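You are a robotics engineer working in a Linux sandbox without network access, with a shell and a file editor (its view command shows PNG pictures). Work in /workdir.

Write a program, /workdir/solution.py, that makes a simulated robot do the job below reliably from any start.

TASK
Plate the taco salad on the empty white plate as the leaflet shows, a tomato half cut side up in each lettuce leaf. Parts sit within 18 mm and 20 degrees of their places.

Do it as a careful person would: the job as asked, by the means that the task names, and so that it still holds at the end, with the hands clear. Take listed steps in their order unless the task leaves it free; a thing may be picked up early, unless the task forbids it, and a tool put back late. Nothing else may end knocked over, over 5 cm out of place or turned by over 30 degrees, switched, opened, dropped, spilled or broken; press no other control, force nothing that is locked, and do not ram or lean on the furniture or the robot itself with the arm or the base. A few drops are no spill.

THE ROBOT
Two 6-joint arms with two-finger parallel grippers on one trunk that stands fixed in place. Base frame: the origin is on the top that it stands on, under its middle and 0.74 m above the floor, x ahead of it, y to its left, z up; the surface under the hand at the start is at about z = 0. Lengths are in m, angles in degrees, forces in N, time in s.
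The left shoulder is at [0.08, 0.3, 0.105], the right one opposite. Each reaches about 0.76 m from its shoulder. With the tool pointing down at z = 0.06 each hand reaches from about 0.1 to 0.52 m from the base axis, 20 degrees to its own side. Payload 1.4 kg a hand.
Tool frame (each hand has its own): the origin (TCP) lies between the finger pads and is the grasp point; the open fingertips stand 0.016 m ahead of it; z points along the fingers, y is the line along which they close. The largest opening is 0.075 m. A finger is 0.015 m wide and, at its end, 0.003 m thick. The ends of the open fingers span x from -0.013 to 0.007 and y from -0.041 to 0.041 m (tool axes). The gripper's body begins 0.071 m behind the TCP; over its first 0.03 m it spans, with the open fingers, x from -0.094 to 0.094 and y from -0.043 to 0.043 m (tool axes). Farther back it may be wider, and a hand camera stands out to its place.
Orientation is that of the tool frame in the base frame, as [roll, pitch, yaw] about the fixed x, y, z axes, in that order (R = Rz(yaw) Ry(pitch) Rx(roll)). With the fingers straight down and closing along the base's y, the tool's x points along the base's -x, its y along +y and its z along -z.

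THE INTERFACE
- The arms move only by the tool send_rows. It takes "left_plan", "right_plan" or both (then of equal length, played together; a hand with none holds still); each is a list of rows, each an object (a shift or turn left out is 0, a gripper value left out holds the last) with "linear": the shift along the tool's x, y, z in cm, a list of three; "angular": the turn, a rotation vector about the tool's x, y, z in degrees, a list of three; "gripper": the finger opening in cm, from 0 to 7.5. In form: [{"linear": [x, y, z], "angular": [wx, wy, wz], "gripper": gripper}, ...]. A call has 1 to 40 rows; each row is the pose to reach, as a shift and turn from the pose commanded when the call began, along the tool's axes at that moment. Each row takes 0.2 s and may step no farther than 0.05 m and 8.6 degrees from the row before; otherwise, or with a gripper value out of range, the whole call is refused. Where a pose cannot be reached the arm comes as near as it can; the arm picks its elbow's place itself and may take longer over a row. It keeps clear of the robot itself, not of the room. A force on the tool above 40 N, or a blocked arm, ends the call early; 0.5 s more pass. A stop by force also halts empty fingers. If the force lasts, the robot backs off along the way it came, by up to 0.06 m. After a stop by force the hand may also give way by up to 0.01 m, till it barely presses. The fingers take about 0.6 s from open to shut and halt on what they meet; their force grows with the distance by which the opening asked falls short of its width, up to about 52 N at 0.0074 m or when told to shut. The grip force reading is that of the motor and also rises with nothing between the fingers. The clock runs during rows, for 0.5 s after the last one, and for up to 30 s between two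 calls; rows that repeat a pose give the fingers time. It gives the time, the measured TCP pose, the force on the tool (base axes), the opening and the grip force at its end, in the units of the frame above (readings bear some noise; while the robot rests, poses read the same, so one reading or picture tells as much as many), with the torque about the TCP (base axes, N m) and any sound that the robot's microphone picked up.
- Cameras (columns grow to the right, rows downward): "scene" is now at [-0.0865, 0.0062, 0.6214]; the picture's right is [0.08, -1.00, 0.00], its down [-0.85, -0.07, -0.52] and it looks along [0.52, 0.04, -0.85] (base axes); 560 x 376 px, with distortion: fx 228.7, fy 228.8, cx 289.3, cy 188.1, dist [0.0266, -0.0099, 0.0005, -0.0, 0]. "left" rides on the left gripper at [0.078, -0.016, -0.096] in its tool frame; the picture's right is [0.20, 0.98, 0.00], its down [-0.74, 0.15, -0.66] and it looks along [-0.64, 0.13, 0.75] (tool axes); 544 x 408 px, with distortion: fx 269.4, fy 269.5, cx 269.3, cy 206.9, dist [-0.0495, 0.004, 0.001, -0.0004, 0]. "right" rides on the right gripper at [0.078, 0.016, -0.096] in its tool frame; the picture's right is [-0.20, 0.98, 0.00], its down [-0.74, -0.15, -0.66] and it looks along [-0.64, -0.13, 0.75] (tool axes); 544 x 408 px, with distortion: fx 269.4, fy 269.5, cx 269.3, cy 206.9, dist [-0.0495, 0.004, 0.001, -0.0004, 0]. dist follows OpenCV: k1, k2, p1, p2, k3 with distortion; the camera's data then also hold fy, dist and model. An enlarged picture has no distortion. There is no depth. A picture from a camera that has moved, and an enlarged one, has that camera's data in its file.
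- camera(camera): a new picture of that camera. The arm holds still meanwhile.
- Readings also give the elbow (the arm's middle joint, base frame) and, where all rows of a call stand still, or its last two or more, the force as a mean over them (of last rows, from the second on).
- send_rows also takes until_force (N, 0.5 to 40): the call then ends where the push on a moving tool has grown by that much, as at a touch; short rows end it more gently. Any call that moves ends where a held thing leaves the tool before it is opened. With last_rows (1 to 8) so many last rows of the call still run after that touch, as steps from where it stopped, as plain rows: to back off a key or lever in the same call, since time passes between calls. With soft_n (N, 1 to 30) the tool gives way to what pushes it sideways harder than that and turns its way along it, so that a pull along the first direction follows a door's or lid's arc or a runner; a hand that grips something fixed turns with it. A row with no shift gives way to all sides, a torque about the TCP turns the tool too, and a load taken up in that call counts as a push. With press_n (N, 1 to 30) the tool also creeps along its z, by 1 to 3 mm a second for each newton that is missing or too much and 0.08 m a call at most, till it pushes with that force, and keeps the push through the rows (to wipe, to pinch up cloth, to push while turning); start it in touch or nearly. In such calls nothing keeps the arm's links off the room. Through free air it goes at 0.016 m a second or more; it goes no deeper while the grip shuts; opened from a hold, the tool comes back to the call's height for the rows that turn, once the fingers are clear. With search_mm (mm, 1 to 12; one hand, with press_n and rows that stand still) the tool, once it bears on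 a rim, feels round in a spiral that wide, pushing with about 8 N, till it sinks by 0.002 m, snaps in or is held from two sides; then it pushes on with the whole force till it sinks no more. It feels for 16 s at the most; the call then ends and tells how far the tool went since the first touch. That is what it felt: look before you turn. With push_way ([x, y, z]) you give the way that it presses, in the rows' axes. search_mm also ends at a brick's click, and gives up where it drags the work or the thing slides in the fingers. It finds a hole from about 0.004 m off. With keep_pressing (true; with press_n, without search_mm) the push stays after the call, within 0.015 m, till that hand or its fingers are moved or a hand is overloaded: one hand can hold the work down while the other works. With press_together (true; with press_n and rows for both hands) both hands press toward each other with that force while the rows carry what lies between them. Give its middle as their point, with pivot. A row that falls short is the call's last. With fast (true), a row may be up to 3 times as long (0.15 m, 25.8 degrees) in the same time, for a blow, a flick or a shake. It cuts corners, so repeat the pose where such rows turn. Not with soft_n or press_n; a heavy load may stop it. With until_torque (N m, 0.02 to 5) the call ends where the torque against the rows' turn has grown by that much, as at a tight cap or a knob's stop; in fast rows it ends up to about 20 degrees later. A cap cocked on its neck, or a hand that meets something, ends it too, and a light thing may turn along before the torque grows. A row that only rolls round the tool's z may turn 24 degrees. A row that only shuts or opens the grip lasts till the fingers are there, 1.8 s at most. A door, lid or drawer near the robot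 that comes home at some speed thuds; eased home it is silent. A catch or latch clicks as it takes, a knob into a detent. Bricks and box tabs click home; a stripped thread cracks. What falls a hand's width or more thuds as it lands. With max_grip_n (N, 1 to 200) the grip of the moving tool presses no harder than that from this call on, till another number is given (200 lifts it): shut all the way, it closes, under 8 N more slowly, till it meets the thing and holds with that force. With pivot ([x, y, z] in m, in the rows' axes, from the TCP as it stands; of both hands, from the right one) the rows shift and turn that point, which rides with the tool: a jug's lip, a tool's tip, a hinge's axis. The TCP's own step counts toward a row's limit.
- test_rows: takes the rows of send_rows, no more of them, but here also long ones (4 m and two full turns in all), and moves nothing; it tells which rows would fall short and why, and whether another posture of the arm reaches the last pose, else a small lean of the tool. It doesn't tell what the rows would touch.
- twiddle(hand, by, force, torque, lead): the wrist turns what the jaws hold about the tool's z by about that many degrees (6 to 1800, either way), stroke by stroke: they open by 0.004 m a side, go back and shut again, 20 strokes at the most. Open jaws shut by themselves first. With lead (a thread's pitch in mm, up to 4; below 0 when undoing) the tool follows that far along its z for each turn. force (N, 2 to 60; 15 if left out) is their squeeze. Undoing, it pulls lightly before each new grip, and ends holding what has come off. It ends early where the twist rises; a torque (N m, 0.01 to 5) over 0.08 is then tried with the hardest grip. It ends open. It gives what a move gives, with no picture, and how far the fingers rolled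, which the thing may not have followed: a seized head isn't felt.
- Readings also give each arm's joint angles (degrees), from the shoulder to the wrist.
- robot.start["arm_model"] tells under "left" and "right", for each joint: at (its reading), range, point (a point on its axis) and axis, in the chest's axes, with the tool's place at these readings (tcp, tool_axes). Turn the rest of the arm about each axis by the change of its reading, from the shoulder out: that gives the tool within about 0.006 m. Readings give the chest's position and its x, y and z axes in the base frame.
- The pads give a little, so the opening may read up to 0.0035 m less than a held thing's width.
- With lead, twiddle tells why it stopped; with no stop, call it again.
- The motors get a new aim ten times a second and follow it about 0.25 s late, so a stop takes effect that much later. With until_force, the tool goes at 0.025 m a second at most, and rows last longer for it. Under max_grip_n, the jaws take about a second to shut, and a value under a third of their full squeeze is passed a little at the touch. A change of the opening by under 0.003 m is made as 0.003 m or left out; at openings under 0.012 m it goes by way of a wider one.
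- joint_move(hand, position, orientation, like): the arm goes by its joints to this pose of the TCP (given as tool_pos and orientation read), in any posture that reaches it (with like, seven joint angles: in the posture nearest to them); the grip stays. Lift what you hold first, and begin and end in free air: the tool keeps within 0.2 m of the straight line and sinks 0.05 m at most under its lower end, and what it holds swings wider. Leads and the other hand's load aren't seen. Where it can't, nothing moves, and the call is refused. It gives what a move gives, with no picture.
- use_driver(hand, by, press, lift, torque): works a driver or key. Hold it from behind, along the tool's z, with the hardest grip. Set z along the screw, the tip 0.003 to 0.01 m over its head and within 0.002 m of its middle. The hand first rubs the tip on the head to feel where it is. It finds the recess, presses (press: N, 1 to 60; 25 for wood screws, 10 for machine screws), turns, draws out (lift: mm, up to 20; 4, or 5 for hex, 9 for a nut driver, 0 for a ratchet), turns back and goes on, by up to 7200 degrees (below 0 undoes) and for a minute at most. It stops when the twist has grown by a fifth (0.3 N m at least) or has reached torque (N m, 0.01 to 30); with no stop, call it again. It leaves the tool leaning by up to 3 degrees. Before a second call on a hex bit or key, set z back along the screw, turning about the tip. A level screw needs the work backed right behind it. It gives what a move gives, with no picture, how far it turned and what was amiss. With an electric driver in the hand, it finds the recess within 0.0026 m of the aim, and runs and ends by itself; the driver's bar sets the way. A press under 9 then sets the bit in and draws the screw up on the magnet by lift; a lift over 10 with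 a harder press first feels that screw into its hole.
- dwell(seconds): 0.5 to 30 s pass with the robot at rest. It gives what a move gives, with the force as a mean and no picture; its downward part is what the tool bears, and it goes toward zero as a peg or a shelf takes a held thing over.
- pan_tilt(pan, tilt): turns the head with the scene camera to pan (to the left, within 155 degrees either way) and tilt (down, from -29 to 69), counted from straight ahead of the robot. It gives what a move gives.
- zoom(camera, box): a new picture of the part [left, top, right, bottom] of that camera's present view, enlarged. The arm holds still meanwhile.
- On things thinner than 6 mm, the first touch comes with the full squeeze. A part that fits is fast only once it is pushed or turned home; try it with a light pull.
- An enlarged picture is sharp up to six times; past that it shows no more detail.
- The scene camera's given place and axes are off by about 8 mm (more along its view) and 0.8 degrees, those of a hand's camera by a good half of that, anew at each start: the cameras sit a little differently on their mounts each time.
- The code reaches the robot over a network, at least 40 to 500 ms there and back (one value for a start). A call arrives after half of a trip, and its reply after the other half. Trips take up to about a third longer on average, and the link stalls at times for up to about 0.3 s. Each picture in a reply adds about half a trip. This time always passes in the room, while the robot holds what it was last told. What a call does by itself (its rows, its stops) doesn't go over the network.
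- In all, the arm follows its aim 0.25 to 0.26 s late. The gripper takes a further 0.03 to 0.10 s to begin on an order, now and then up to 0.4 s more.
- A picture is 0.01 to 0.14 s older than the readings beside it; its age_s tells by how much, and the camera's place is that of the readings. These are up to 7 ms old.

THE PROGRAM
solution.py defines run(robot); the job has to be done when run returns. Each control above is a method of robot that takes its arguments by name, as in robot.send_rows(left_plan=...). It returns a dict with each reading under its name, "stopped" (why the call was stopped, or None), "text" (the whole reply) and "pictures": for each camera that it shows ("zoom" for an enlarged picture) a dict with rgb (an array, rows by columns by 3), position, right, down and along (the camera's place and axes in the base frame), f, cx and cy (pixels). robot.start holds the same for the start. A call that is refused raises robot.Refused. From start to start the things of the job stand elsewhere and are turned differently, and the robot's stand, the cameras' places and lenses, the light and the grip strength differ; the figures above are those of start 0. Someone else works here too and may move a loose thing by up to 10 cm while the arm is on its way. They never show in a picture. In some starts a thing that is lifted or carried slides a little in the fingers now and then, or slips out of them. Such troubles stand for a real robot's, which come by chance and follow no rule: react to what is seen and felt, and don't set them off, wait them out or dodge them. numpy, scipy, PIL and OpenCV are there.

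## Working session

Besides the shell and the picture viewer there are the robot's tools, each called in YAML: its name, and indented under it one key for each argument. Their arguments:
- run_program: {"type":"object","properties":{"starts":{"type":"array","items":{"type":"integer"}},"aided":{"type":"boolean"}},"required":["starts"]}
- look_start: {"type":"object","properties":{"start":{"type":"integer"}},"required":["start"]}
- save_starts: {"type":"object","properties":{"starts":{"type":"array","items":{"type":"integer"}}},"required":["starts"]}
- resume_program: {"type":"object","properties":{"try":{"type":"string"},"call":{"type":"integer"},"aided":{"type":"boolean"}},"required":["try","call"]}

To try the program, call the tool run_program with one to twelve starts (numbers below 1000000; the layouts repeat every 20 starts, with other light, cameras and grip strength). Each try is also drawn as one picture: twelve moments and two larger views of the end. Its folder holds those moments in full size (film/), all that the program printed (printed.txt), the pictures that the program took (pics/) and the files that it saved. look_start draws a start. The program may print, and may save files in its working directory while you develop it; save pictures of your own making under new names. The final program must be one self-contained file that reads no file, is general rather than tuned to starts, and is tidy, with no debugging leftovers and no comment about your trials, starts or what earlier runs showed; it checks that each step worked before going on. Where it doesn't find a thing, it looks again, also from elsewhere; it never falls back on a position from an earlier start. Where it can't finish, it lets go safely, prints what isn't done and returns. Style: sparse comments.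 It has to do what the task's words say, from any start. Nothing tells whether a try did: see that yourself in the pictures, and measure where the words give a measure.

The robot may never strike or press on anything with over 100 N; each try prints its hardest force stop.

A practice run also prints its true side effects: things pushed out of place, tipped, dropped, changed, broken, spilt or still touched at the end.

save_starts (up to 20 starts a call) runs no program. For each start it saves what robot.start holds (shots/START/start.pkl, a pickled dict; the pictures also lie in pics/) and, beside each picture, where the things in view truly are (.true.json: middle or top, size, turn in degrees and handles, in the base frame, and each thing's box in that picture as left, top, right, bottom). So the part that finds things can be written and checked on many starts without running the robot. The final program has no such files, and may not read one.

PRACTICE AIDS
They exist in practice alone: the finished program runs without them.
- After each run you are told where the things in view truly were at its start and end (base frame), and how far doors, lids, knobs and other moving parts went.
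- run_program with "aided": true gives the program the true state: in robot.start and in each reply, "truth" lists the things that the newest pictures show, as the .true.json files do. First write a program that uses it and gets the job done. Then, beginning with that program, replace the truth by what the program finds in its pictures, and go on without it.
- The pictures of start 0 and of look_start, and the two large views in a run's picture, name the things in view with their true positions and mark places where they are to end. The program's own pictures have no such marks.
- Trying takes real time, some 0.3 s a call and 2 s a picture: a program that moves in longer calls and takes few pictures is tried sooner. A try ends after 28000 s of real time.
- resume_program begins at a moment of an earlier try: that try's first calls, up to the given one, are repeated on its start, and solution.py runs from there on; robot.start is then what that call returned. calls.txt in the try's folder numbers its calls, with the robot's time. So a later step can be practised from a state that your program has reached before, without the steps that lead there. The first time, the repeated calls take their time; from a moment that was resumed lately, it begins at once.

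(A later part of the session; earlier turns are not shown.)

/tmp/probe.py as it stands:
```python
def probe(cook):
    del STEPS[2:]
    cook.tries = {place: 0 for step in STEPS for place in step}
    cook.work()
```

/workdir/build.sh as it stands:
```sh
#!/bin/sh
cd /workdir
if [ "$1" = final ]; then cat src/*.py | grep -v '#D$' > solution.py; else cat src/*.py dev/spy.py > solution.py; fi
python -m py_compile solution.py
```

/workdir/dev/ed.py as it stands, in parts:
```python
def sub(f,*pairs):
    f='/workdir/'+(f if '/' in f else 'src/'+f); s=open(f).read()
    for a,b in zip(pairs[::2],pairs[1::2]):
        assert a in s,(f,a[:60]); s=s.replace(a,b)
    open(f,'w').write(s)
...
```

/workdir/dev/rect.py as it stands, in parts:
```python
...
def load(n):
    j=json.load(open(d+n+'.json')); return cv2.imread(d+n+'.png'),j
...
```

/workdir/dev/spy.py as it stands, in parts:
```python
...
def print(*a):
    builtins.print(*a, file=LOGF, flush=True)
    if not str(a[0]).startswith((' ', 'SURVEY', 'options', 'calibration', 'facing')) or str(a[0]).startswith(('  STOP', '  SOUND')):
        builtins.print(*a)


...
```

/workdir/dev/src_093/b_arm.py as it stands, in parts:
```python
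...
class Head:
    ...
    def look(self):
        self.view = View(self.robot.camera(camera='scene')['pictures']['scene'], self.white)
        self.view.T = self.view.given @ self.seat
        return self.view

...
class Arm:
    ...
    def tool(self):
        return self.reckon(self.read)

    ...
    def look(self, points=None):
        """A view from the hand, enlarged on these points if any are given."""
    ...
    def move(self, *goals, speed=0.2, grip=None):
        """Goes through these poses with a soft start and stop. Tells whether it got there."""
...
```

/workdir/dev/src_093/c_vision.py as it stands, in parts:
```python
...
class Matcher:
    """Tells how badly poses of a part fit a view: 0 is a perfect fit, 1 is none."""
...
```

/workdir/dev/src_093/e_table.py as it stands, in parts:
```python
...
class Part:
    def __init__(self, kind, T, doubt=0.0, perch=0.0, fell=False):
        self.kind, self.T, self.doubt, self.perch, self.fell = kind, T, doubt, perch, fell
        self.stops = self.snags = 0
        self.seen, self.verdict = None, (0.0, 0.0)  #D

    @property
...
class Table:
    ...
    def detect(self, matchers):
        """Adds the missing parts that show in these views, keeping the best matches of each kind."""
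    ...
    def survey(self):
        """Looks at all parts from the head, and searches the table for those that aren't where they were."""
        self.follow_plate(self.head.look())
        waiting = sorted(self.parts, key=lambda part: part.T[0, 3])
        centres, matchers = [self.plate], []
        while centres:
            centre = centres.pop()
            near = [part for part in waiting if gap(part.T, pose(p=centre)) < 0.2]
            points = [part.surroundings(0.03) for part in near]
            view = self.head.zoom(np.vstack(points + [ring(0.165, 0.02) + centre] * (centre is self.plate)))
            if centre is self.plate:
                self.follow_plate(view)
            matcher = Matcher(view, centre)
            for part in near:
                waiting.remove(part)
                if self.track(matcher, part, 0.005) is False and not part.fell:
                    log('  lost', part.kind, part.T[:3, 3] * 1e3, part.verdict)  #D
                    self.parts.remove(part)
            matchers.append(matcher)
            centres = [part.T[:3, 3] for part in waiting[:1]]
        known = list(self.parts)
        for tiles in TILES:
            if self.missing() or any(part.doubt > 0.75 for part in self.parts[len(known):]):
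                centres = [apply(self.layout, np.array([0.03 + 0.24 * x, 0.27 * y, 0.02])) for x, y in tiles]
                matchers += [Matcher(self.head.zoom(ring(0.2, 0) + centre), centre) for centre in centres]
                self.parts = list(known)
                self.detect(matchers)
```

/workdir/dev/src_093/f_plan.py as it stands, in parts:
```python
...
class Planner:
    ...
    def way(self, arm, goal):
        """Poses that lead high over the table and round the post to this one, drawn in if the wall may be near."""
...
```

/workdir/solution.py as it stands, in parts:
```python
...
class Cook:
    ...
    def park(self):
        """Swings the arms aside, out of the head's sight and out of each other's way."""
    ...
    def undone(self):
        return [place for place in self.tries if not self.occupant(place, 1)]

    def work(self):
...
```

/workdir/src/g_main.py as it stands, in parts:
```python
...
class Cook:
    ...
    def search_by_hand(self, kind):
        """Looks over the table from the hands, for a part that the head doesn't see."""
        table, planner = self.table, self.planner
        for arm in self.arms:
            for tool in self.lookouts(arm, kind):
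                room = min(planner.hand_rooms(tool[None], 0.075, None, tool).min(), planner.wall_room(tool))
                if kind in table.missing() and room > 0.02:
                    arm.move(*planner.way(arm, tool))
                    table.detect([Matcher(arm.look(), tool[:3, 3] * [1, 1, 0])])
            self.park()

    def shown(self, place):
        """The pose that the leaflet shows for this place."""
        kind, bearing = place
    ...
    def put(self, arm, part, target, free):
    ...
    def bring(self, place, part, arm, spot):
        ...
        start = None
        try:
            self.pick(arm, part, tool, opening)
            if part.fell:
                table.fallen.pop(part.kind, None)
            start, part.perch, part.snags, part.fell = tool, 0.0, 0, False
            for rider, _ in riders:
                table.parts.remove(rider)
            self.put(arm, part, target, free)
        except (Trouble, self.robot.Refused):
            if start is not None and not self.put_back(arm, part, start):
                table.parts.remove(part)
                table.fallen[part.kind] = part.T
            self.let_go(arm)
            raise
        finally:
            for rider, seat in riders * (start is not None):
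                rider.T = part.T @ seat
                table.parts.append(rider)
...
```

View /workdir/runs/093_start308/film.png

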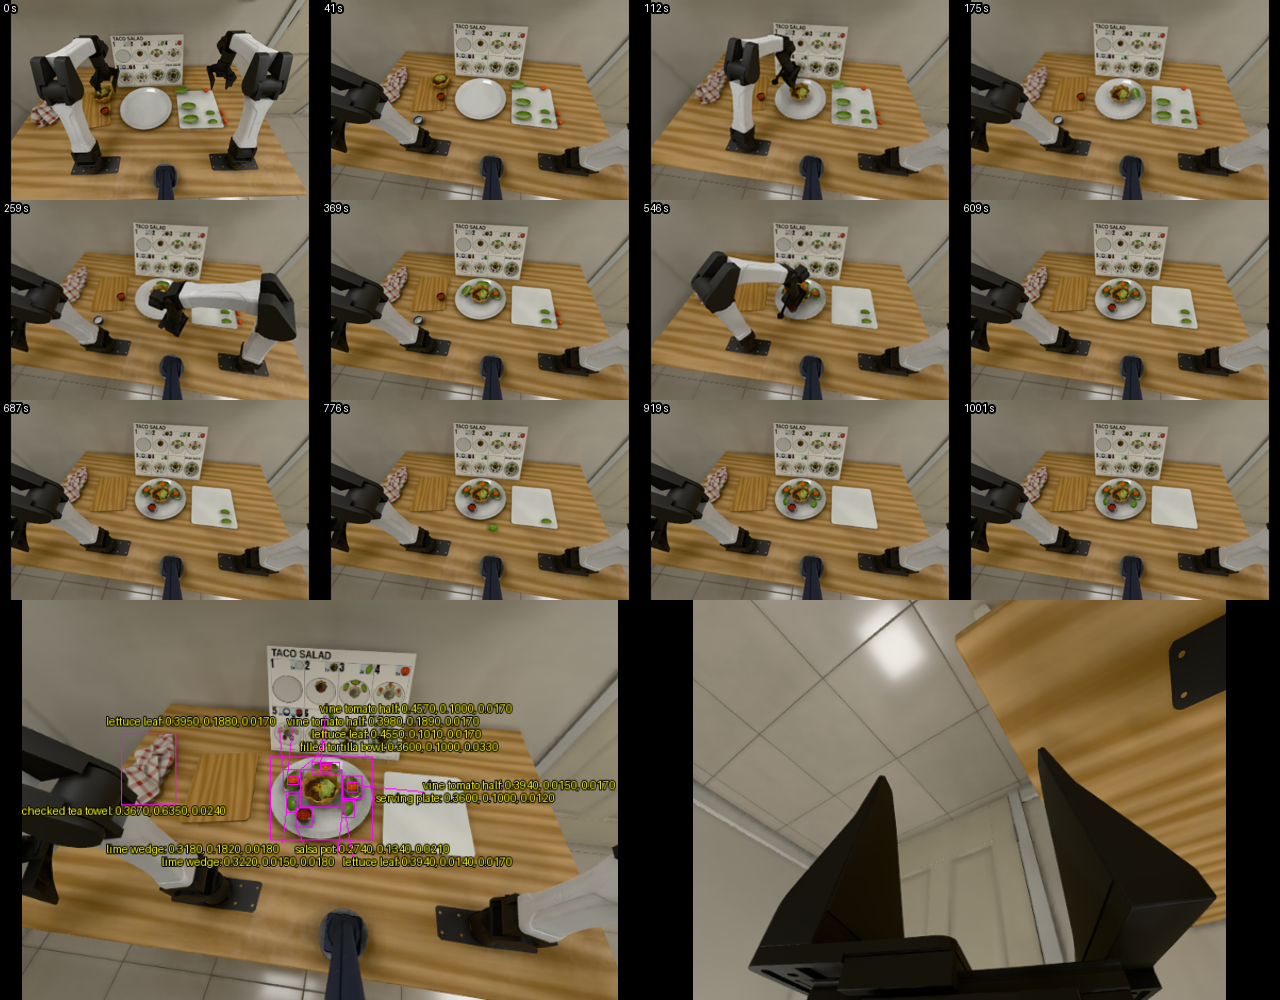

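```bash
cd /workdir/runs/093_start308; ls pics/*left.png pics/*right.png | sed 's/pics.//' | tr '\n' ' '; echo; awk '$1>=370 && $1<=520 {printf "%s:%s:%s ", $1,$2,$4}' calls.txt; cat pics/014_left.json | head -30
```

```text
000_left.png 000_right.png 010_left.png 014_left.png 017_left.png 021_left.png 029_right.png 033_right.png 036_right.png 040_right.png 070_left.png 082_left.png 106_right.png 117_right.png 143_left.png 154_left.png 175_right.png 186_right.png 208_left.png 219_left.png 240_right.png 252_right.png 275_right.png 287_right.png 307_right.png 317_right.png 340_left.png 350_left.png 367_left.png 378_left.png 405_left.png 408_left.png 411_left.png 415_left.png 418_left.png 422_left.png 425_left.png 444_left.png 447_left.png 450_left.png 453_left.png 456_left.png 459_left.png 463_left.png 482_left.png 485_left.png 488_left.png 491_left.png 494_left.png 497_left.png 501_left.png 520_left.png 523_left.png 526_left.png 529_left.png 532_left.png 535_left.png 538_left.png 568_right.png 580_right.png 608_left.png 618_left.png 648_right.png 658_right.png 686_left.png 696_left.png 726_left.png 729_left.png 732_left.png 735_left.png 738_left.png 741_left.png 744_left.png 762_left.png 765_left.png 768_left.png 771_left.png 774_left.png 777_left.png 780_left.png 
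370:585.7:camera 371:588.1:send_rows 372:589.3:dwell 373:589.5:camera 374:590.0:zoom 375:592.6:send_rows 376:593.8:dwell 377:594.0:camera 378:596.6:send_rows 379:597.7:dwell 380:597.9:camera 381:600.3:send_rows 382:601.5:dwell 383:601.6:camera 384:604.2:send_rows 385:605.4:dwell 386:605.6:camera 387:608.6:send_rows 388:608.8:camera 389:609.1:zoom 390:610.3:zoom 391:610.7:zoom 392:611.2:zoom 393:611.4:zoom 394:611.7:zoom 395:612.0:zoom 396:612.3:zoom 397:612.6:zoom 398:612.8:zoom 399:613.1:zoom 400:613.4:zoom 401:613.7:zoom 402:613.9:zoom 403:619.6:send_rows 404:620.8:dwell 405:621.0:camera 406:623.8:send_rows 407:624.9:dwell 408:625.1:camera 409:627.6:send_rows 410:628.7:dwell 411:628.9:camera 412:631.6:send_rows 413:632.8:dwell 414:633.0:camera 415:635.6:send_rows 416:636.8:dwell 417:636.9:camera 418:639.3:send_rows 419:640.5:dwell 420:640.7:camera 421:643.3:send_rows 422:644.5:dwell 423:644.6:camera 424:647.8:send_rows 425:648.0:camera 426:648.3:zoom 427:649.8:zoom 428:650.1:zoom 429:650.7:zoom 430:650.9:zoom 431:651.2:zoom 432:651.5:zoom 433:651.7:zoom 434:652.0:zoom 435:652.3:zoom 436:652.5:zoom 437:652.8:zoom 438:653.1:zoom 439:653.3:zoom 440:659.0:send_rows 441:660.2:dwell 442:660.4:camera 443:663.2:send_rows 444:664.4:dwell 445:664.5:camera 446:666.9:send_rows 447:668.1:dwell 448:668.3:camera 449:671.1:send_rows 450:672.2:dwell 451:672.4:camera 452:675.0:send_rows 453:676.2:dwell 454:676.3:camera 455:678.7:send_rows 456:679.9:dwell 457:680.0:camera 458:682.6:send_rows 459:683.8:dwell 460:684.0:camera 461:687.1:send_rows 462:687.2:camera 463:687.6:zoom 464:688.8:zoom 465:689.2:zoom 466:689.7:zoom 467:690.0:zoom 468:690.2:zoom 469:690.5:zoom 470:690.8:zoom 471:691.1:zoom 472:691.4:zoom 473:691.6:zoom 474:691.9:zoom 475:692.2:zoom 476:692.5:zoom 477:698.1:send_rows 478:699.3:dwell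 479:699.5:camera 480:702.3:send_rows 481:703.4:dwell 482:703.6:camera 483:706.0:send_rows 484:707.2:dwell 485:707.4:camera 486:710.1:send_rows 487:711.2:dwell 488:711.4:camera 489:714.1:send_rows 490:715.3:dwell 491:715.4:camera 492:717.9:send_rows 493:719.1:dwell 494:719.3:camera 495:721.9:send_rows 496:723.0:dwell 497:723.2:camera 498:726.3:send_rows 499:726.5:camera 500:726.9:zoom 501:728.2:zoom 502:728.6:zoom 503:729.2:zoom 504:729.4:zoom 505:729.7:zoom 506:729.9:zoom 507:730.2:zoom 508:730.5:zoom 509:730.8:zoom 510:731.1:zoom 511:731.3:zoom 512:731.6:zoom 513:731.9:zoom 514:736.5:send_rows 515:737.7:dwell 516:737.9:zoom 517:739.7:send_rows 518:741.0:send_rows 519:742.1:dwell 520:743.8:send_rows {"position": [0.2336, 0.1711, 0.2064], "right": [0.3497, 0.9368, 0.0008], "down": [0.7089, -0.2652, 0.6536], "along": [0.6125, -0.2279, -0.7569], "f": 269.4, "cx": 269.3, "cy": 206.9, "fy": 269.5, "dist": [-0.0495, 0.004, 0.001, -0.0004, 0], "model": "radial", "age_s": 0.031}
```

```bash
cd /workdir/runs/093_start308; python - <<'E'
import cv2,json,numpy as np,glob
ims=[]
names=['405_left','408_left','411_left','415_left','418_left','422_left','425_left']+[f.split('/')[1][:-4] for f in sorted(glob.glob('pics/35[1-9]_zoom.png')+glob.glob('pics/36[0-6]_zoom.png'))][:0]
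for n in names:
    im=cv2.imread(f'pics/{n}.png'); j=json.load(open(f'pics/{n}.json'))
    P=np.array([0.154,0.477,0.015])-j['position']; z=P@j['along']; u=j['cx']+j['f']*(P@j['right'])/z; v=j['cy']+j['f']*(P@j['down'])/z
    print(n,j['position'],round(u),round(v),round(z,2))
    cv2.putText(im,n,(3,15),0,.6,(255,255,255),2); ims.append(cv2.resize(im,(400,300)))
while len(ims)%4: ims.append(0*ims[0])
cv2.imwrite('/workdir/pics/m308.png',np.vstack([np.hstack(ims[i:i+4]) for i in range(0,len(ims),4)]))
E
ls pics | grep png | awk -F_ '$1>=345 && $1<=404' | tr '\n' ' '
```

```text
405_left [0.331, 0.1199, 0.218] -866 1445 -0.07
408_left [0.152, 0.2225, 0.2268] 827 -229 0.12
411_left [0.0837, 0.1809, 0.2272] 2084 -2158 0.03
415_left [0.2131, 0.2283, 0.2272] 842 -254 0.11
418_left [0.373, 0.2121, 0.2184] -2592 3188 -0.03
422_left [0.3608, 0.3699, 0.2236] 1277 -966 0.05
425_left [0.1756, 0.326, 0.2277] 444 100 0.21
350_left.png 352_scene.png 353_zoom.png 354_zoom.png 355_zoom.png 358_zoom.png 367_left.png 378_left.png 380_scene.png 381_zoom.png 382_zoom.png 383_zoom.png 387_zoom.png 389_scene.png 390_zoom.png 391_zoom.png 392_zoom.png 393_zoom.png 394_zoom.png 395_zoom.png 396_zoom.png 397_zoom.png 398_zoom.png 399_zoom.png 400_zoom.png 401_zoom.png 402_zoom.png 
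```

View /workdir/pics/m308.png

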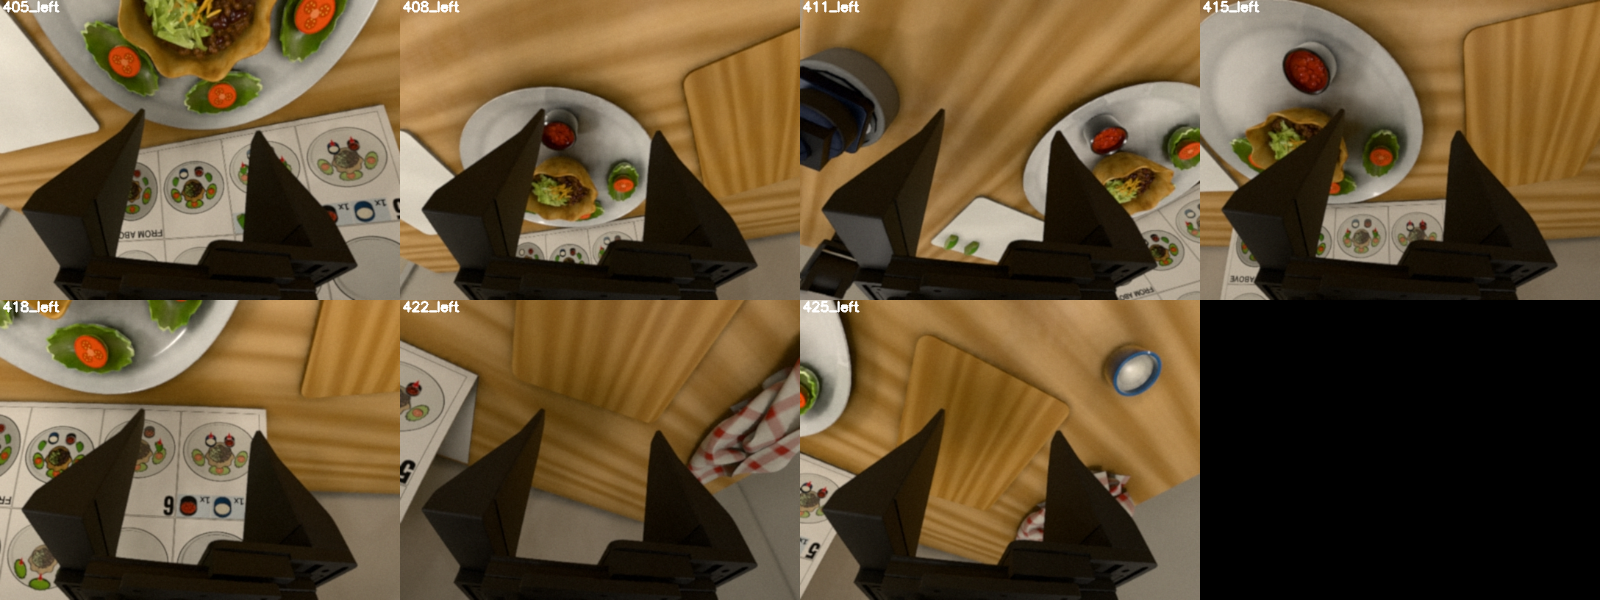

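```bash
cd /workdir/dev; cat > e.py <<'E'
from ed import *
sub('e_table.py', """        self.stops = self.snags = 0
""", """        self.stops = self.snags = 0
        self.hidden = False
""", "is False and not part.fell:", "is False and not (part.fell or part.hidden):")
sub('g_main.py', """                    arm.move(*planner.way(arm, tool))
                    table.detect([Matcher(arm.look(), tool[:3, 3] * [1, 1, 0])])
""", """                    arm.move(*planner.way(arm, tool))
                    known = len(table.parts)
                    table.detect([Matcher(arm.look(), tool[:3, 3] * [1, 1, 0])])
                    for part in table.parts[known:]:
                        part.hidden = True
""", """            self.put(arm, part, target, free)
        except""", """            self.put(arm, part, target, free)
            part.hidden = False
        except""")
E
python e.py; cd ..; ./build.sh; cat dev/t_disturb.py | head -30; cat dev/judge.py
```

```text
from rep import *
import re
tot={}
for d in sorted(glob.glob('/workdir/runs/'+sys.argv[1]+'/views.pkl')):
    V=pickle.load(open(d,'rb')); name=d.split('/')[3]
    L=[l for l in open(d.replace('views.pkl','log.txt')) if l.startswith(('  set down','  put'))]
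    downs=[L[i-1] if i and L[i-1].startswith('  set down') else '' for i,l in enumerate(L) if l.startswith('  put')]
    k=-1
    for a,b in zip(V,V[1:]):
        if b['label']!='put': continue
        k+=1
        if a['label']!='hand': continue
        m=re.search(r'set down (\S+) tilt (\d+) lean (\d+).*elbow (\d+)',downs[k])
        key=b['kind']+(' lean' if m and int(m[3])>=14 and b['kind']=='tomato' else ''); tot.setdefault(key,[0,0]); tot[key][0]+=1; hit=False
        for t in a['truth']:
            if t['name'] not in KIND and 'plate' not in t['name']: continue
            if np.linalg.norm(np.array(t['centre'])-a['T'][:3,3])<0.02 and KIND.get(t['name'])==a['kind']: continue
            c=[u for u in b['truth'] if u['name']==t['name']]
            if not c: continue
            u=min(c,key=lambda u:np.linalg.norm(np.array(u['centre'])-t['centre']))
            dd=np.linalg.norm(np.array(u['centre'])-t['centre'])*1e3; dy=wrap(u['yaw']-t['yaw'],360)
            if 3.5<dd<30 or dd<30 and abs(dy)>4 and 'tomato' not in t['name']:
                hit=True; print(name,b['n'],b['side'][0],b['kind'],m.groups() if m else '','->',t['name'][-10:],round(dd),round(dy))
        tot[key][1]+=hit
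print(tot)
"""lines: start facing | plate x y | bowl x y yaw | salsa x y | sour x y | 3x leaf x y yaw | 3x tomato x y | 2x lime x y yaw (mm, deg)"""
import sys,numpy as np
for line in sys.stdin:
    if not line.strip(): continue
    g=[np.array(p.split(),float) for p in line.split('|')]
    (s,f),pl=g[0],g[1]; worst=[0,0]
    def chk(p,bear,r,face=None,per=360):
        a=np.radians(f+bear); d=np.hypot(*(p[:2]-pl-r*np.array([np.cos(a),np.sin(a)])))
        return d,(0 if face is None else abs((p[2]-(f+bear+face)+per/2)%per-per/2))
    res=[chk(g[2],0,0,-90),chk(g[3],156,91),chk(g[4],-156,91)]
    res+=[min(chk(p,b,91,90,180) for p in g[5].reshape(3,3)) for b in(0,68,-68)]
    res+=[min(chk(p,b,91) for p in g[6].reshape(3,2)) for b in(0,68,-68)]
    res+=[min(chk(p,b,91,-90) for p in g[7].reshape(2,3)) for b in(115,-115)]
    res=np.array(res); print(int(s),'worst mm %.0f deg %.0f'%tuple(res.max(0)),'OK' if (res.max(0)<(18,20)).all() else 'FAIL')
```

run_program:
  starts: [308]
  aided: true

```text
start 308: the program ran to its end; ended at 769 s after 481 calls; force stops 0; side effects: none; picture: runs/094_start308/film.png
truly, at the start (base frame, m): serving plate middle [0.36, 0.1, 0.012], turned -90.0 degrees; filled tortilla bowl middle [0.436, 0.359, 0.034], turned 9.0 degrees; salsa pot middle [0.325, 0.321, 0.022], turned 89.0 degrees; lettuce leaf middle [0.267, -0.14, 0.018], turned -86.0 degrees; vine tomato half middle [0.257, -0.319, 0.01], turned -175.0 degrees; lettuce leaf middle [0.35, -0.14, 0.018], turned -91.0 degrees; vine tomato half middle [0.309, -0.32, 0.01], turned 62.0 degrees; lettuce leaf middle [0.474, -0.115, 0.018], turned 109.0 degrees; vine tomato half middle [0.471, -0.266, 0.015], turned -54.0 degrees; lime wedge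 middle [0.311, -0.255, 0.019], turned -90.0 degrees; lime wedge middle [0.256, -0.255, 0.019], turned -84.0 degrees; prep board middle [0.366, 0.401, 0.004], turned -80.0 degrees; prep board middle [0.35, -0.195, 0.004], turned -90.0 degrees; plating leaflet middle [0.628, 0.086, 0.133], turned -89.0 degrees; checked tea towel middle [0.367, 0.635, 0.024], its own corners [[0.404, 0.584, 0.001], [0.246, 0.652, 0.001], [0.293, 0.568, 0.001], [0.553, 0.699, 0.001]], 17% lying open
truly, at the end (base frame, m): serving plate middle [0.36, 0.1, 0.012], turned -90.0 degrees; filled tortilla bowl middle [0.359, 0.1, 0.033], turned -89.0 degrees; salsa pot middle [0.276, 0.134, 0.021], turned 27.0 degrees; sour cream pot middle [0.276, 0.059, 0.021], turned 29.0 degrees; lettuce leaf middle [0.454, 0.102, 0.017], turned 88.0 degrees; vine tomato half middle [0.396, 0.19, 0.017], turned -123.0 degrees; lettuce leaf middle [0.393, 0.189, 0.017], turned -20.0 degrees; vine tomato half middle [0.455, 0.098, 0.017], turned 166.0 degrees; lettuce leaf middle [0.395, 0.014, 0.017], turned -158.0 degrees; vine tomato half middle [0.393, 0.016, 0.017], turned -67.0 degrees; lime wedge middle [0.325, 0.016, 0.018], turned 157.0 degrees; lime wedge middle [0.319, 0.181, 0.018], turned 27.0 degrees; checked tea towel middle [0.367, 0.635, 0.024], its own corners [[0.404, 0.584, 0.001], [0.246, 0.652, 0.001], [0.293, 0.568, 0.001], [0.553, 0.699, 0.001]], 17% lying open
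  STOP 58 stopped in row 1 (left hand): the held thing left the tool; the commanded pose is now the measured one
The taco salad is plated.
FINAL tries {} cpu 57
SCORE bow1/1 lea4/-2 lea5/2 lea2/0 tom4 tom6 tom1 sou4 sal3 lim3/2 lim4/2
```

```bash
cd /workdir; grep -n "hidden" src/*.py; grep -n "sour\|STOP\|again\|detour\|SHORT" runs/094_start308/log.txt | cut -c1-200; sed -n 1,30p runs/094_start308/log.txt | cut -c1-200
```

```text
src/c_vision.py:163:        self.hidden, self.fields = self.view.blocked.copy(), {}
src/c_vision.py:165:            self.hidden |= grown(self.view.cover(part.points), 0.001 * self.scale)
src/c_vision.py:174:            self.fields[name] = np.where(self.hidden, np.nan, self.whole[name]).astype(np.float32)
src/e_table.py:20:        self.hidden = False
src/e_table.py:255:                if self.track(matcher, part, 0.005) is False and not (part.fell or part.hidden):
src/g_main.py:102:                        part.hidden = True
src/g_main.py:378:            part.hidden = False
13:  STOP 58 stopped in row 1 (left hand): the held thing left the tool; the commanded pose is now the measured one
14:  SHORT []
51:  detour 31 4.6 0.53
71:  detour 13 1.97 0.97
82:  detour 7 0.79 0.72
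93:  detour 30 4.52 0.78
111:  hover sour cream True (0.19 1.00) shift [-3.4  7.6 -0.6] z 1.6 tilt 0 | err [1.4 2.2 1.6] yaw -36 ttilt 0 z 0.015
113:  detour 8 21.12 1.09
150:  detour 31 0.85 0.4
calibration [ 0.2  1.6 -7.8 -6.2 -0.2  0.3] [(array([-0.1,  0.4, -0.5, -1.1,  0.5, -1.3]), array([-6.3,  0.8,  0. ])), (array([-0.4,  0.4, -0.5, -0.8, -0.1, -0.9]), array([-6.7, -2.9,  3.6]))] 6.22180
facing 0.4167324722093172 0.9 plate [367.9 100.2   0. ]
SURVEY 43 11  worst bowl 0.48 
options [(4.6, None, 'l', False), (1002.2, None, 'r', False)]
  hover bowl True (0.37 1.00) shift [-2.6  1.4 -0.1] z 1.9 tilt 0 | err [ 7.4  3.  -5.1] yaw -2 ttilt 0 z 0.034
  narrowed 0.0065 0.7
  canted 0.0068 2.7
  canted 0.0072 3.9
  shut True 0.0072 3.9 tilt 26 opening 29 elbow 120
  in hand 0.41 [0.9 1.9 0.7] [-0.7 -0.  -1. ] 0.0072 3.7 | err [ 8.  -0.  -2.7] yaw -1 ttilt 1 z 0.082
  rim [36, 36] 37 [ 0.9 -0.5  0.8]
  set down 1.5 tilt 27 lean 0 off [0. 0. 0.] elbow 81
  STOP 58 stopped in row 1 (left hand): the held thing left the tool; the commanded pose is now the measured one
  SHORT []
  rim [80, 80] 81 [-0.7 -2.  -0.1]
  put (0.38 1.00) [-0.3 -1.1 -1. ] yaw 0 tilt 0 | err [ 8.3 -1.9 -1. ] yaw -1 ttilt 0 z 0.033
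SURVEY 73 11  worst leaf 0.32 bow1/3
options [(3.8, -68, 'r', False), (3.8, -68, 'r', False)]
  hover leaf True (0.46 1.00) shift [-9.  -2.1  3.9] z 5.6 tilt 0 | err [ 6.3 -2.  -1.9] yaw 0 ttilt 0 z 0.018
  touch 44.5 0.8
  shut True 0.0437 2.2 tilt 8 opening 68 elbow 76
  in hand 0.5 [ 0.3 -1.6  0.2] [ 1.5  1.  -0. ] 0.0437 2.4 | err [11.6  1.3 -0.5] yaw 1 ttilt 6 z 0.05
  rim [30, 28] 32 [-2.2 -1.8 -0.1]
  set down 3.2 tilt 10 lean 6 off [ 1.3 -3.2  2.1] elbow 59
  miss [-1.7  0.7 -6. ] [-0.3  0.6  2.6] then [ 0.5 -0.2  0.4]
  rim [59, 59] 63 [-0.7  0.9  0.1]
  put (0.45 1.00) [ 0.  -2.4  1.1] yaw 0 tilt 0 | err [ 7.3 -1.4  0.6] yaw 1 ttilt 0 z 0.017
SURVEY 107 11  worst leaf 0.31 bow1/3 lea1/3
options [(7.1, 0, 'l', False), (7.6, 0, 'l', False)]
  hover leaf True (0.41 1.00) shift [-0.7 -1.4  4.1] z 11.1 tilt 0 | err [ 9.9 -2.   3.6] yaw -1 ttilt 0 z 0.018
```

```bash
cd /workdir; cat dev/mkresume.py; awk '$1>=318 && $1<=372 {printf "%s:%s:%s ", $1,$2,$4}' runs/093_start308/calls.txt; echo; sed -n 70,120p dev/spy.py; ls shots | wc -l
```

```text
"""usage: mkresume.py RUN probe.py [prefix] -> solution.py that restores RUN's calibration and calls probe(cook)"""
import pickle,glob,sys,base64,zlib,os
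os.system('/workdir/build.sh')
d=glob.glob(f'/workdir/runs/{sys.argv[1]}')[0]
st,calls,parts,seat,white,leaflet,facing,arms=pickle.load(open(d+'/calls.pkl','rb'))
for p in st['pictures'].values(): p['rgb']=p['rgb']*0
blob=base64.b64encode(zlib.compress(pickle.dumps((st,parts[-1][1],seat,white,leaflet,facing,arms))))
src=open('/workdir/solution.py').read()
src+=f'''
BLOB={blob!r}
{sys.argv[3] if len(sys.argv)>3 else ''}
def run(robot):
    import base64,zlib
    st,plate,seat,white,leaflet,facing,arms=pickle.loads(zlib.decompress(base64.b64decode(BLOB)))
    robot=Spy(robot); robot.start=st
    cook=Cook(robot); atexit.register(final,cook)
    now=robot.dwell(seconds=0.5)
    for a,c in zip(cook.arms,arms):
        a.offsets,a.seat,a.white=c; a.take(now); a.aim=a.read
    t=cook.table; cook.head.seat,cook.head.white,t.leaflet,t.facing,t.plate=seat,white,leaflet,facing,plate
    cook.prepare=lambda:None
    probe(cook)
    final(cook)
'''+open(sys.argv[2]).read()
open('/workdir/solution.py','w').write(src)
318:520.0:zoom 319:524.8:send_rows 320:525.9:dwell 321:526.1:zoom 322:527.9:send_rows 323:529.3:send_rows 324:530.5:dwell 325:532.2:send_rows 326:534.9:send_rows 327:536.0:dwell 328:539.7:send_rows 329:540.9:dwell 330:541.0:camera 331:542.5:send_rows 332:543.8:send_rows 333:545.0:dwell 334:546.5:send_rows 335:547.5:send_rows 336:548.4:send_rows 337:550.3:send_rows 338:551.6:send_rows 339:552.7:dwell 340:552.9:camera 341:557.9:send_rows 342:558.0:camera 343:558.3:zoom 344:559.6:zoom 345:560.0:zoom 346:560.6:test_rows 347:564.1:send_rows 348:565.3:dwell 349:565.5:zoom 350:568.9:send_rows 351:569.1:camera 352:569.5:zoom 353:571.0:zoom 354:571.6:zoom 355:571.9:zoom 356:572.1:zoom 357:572.4:zoom 358:572.7:zoom 359:573.0:zoom 360:573.3:zoom 361:573.6:zoom 362:574.0:zoom 363:574.3:zoom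 364:574.6:zoom 365:580.3:send_rows 366:581.4:dwell 367:581.6:camera 368:584.4:send_rows 369:585.5:dwell 370:585.7:camera 371:588.1:send_rows 372:589.3:dwell 
    near = [t for t in TRUE['things'] if KIND.get(t['name']) == part.kind]
    if not near:
        return ''
    t = min(near, key=lambda t: np.linalg.norm(np.array(t['centre']) - part.T[:3, 3]))
    return f"| err {(part.T[:3, 3] - t['centre']) * 1e3} yaw {wrap(yaw_of(part.T) / DEG - t['yaw'], 180):.0f} ttilt {t['tilt']} z {t['centre'][2]}"


def report(cook):
    t = cook.table
    out = []
    for place in cook.tries:
        p = cook.occupant(place, 2)
        if p:
            out.append(f"{place[0][:3]}{cook.fault(p, place)*10:.0f}/{p.verdict[0]*10:.0f}")
    TRUE.setdefault('parts', []).append((TRUE['robot'].n, t.plate, [(p.kind, p.T) for p in t.parts]))
    worst = max(t.parts, key=lambda p: p.verdict[0])
    print('SURVEY', TRUE['robot'].n, len(t.parts), t.missing() or '', 'worst', worst.kind, round(worst.verdict[0], 2), ' '.join(out))


def final(cook):
    atexit.unregister(final)
    pickle.dump(VIEWS, open('views.pkl', 'wb'))
    pickle.dump((dict(TRUE['robot'].start), TRUE['calls'], TRUE.get('parts'), cook.head.seat, cook.head.white, cook.table.leaflet, cook.table.facing, [(a.offsets, a.seat, a.white) for a in cook.arms]), open('calls.pkl', 'wb'))
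    print('FINAL tries', {k: round(v, 1) for k, v in cook.tries.items() if v > 1.3}, 'cpu', round(time.process_time()))
    if TRUE['things'] and cook.table.facing is not None:
        cook.head.look()
        print('SCORE', score(TRUE['things'], round(cook.table.facing / (15 * DEG)) * 15 * DEG))


def slant(tool):
    return round(np.degrees(np.arccos(min(1, -tool[2, 2]))))
120
```

save_starts:
  starts: [308]

```text
shots/308: start.pkl, pics/000_scene.true.json, pics/000_right.true.json, pics/000_left.true.json
```

```bash
cd /workdir/dev; cat > probes/go_on.py <<'E'

def probe(cook):
    cook.work()
    cook.park()
    print('undone', cook.undone())
E
python mkresume.py 094_start308 probes/go_on.py; python -m py_compile ../solution.py && echo ok
```

```text
ok
```

resume_program:
  try: "093_start308"
  call: 350
  aided: true

```text
start 308: the program ran to its end; ended at 838 s after 178 calls; force stops 0; side effects: none; picture: runs/096_start308/film.png
truly, at the start (base frame, m): serving plate middle [0.36, 0.1, 0.012], turned -90.0 degrees; filled tortilla bowl middle [0.436, 0.359, 0.034], turned 9.0 degrees; salsa pot middle [0.325, 0.321, 0.022], turned 89.0 degrees; lettuce leaf middle [0.267, -0.14, 0.018], turned -86.0 degrees; vine tomato half middle [0.257, -0.319, 0.01], turned -175.0 degrees; lettuce leaf middle [0.35, -0.14, 0.018], turned -91.0 degrees; vine tomato half middle [0.309, -0.32, 0.01], turned 62.0 degrees; lettuce leaf middle [0.474, -0.115, 0.018], turned 109.0 degrees; vine tomato half middle [0.471, -0.266, 0.015], turned -54.0 degrees; lime wedge middle [0.311, -0.255, 0.019], turned -90.0 degrees; lime wedge middle [0.256, -0.255, 0.019], turned -84.0 degrees; prep board middle [0.366, 0.401, 0.004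], turned -80.0 degrees; prep board middle [0.35, -0.195, 0.004], turned -90.0 degrees; plating leaflet middle [0.628, 0.086, 0.133], turned -89.0 degrees; checked tea towel middle [0.367, 0.635, 0.024], its own corners [[0.404, 0.584, 0.001], [0.246, 0.652, 0.001], [0.293, 0.568, 0.001], [0.553, 0.699, 0.001]], 17% lying open
truly, at the end (base frame, m): serving plate middle [0.36, 0.1, 0.012], turned -90.0 degrees; filled tortilla bowl middle [0.36, 0.1, 0.033], turned -89.0 degrees; salsa pot middle [0.274, 0.134, 0.021], turned 9.0 degrees; sour cream pot middle [0.277, 0.058, 0.021], turned 82.0 degrees; lettuce leaf middle [0.455, 0.101, 0.017], turned -88.0 degrees; vine tomato half middle [0.398, 0.189, 0.017], turned -174.0 degrees; lettuce leaf middle [0.395, 0.188, 0.017], turned -19.0 degrees; vine tomato half middle [0.457, 0.1, 0.017], turned 165.0 degrees; lettuce leaf middle [0.394, 0.014, 0.017], turned -159.0 degrees; vine tomato half middle [0.394, 0.015, 0.017], turned -159.0 degrees; lime wedge middle [0.325, 0.016, 0.018], turned 157.0 degrees; lime wedge middle [0.319, 0.181, 0.018], turned 28.0 degrees; checked tea towel middle [0.367, 0.635, 0.024], its own corners [[0.404, 0.584, 0.001], [0.246, 0.652, 0.001], [0.293, 0.568, 0.001], [0.553, 0.699, 0.001]], 17% lying open
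undone []
FINAL tries {('sour cream', -156): 2.5} cpu 32
SCORE bow0/1 lea4/2 lea4/3 lea2/-1 tom6 tom6 tom1 sou5 sal4 lim3/3 lim4/2
```

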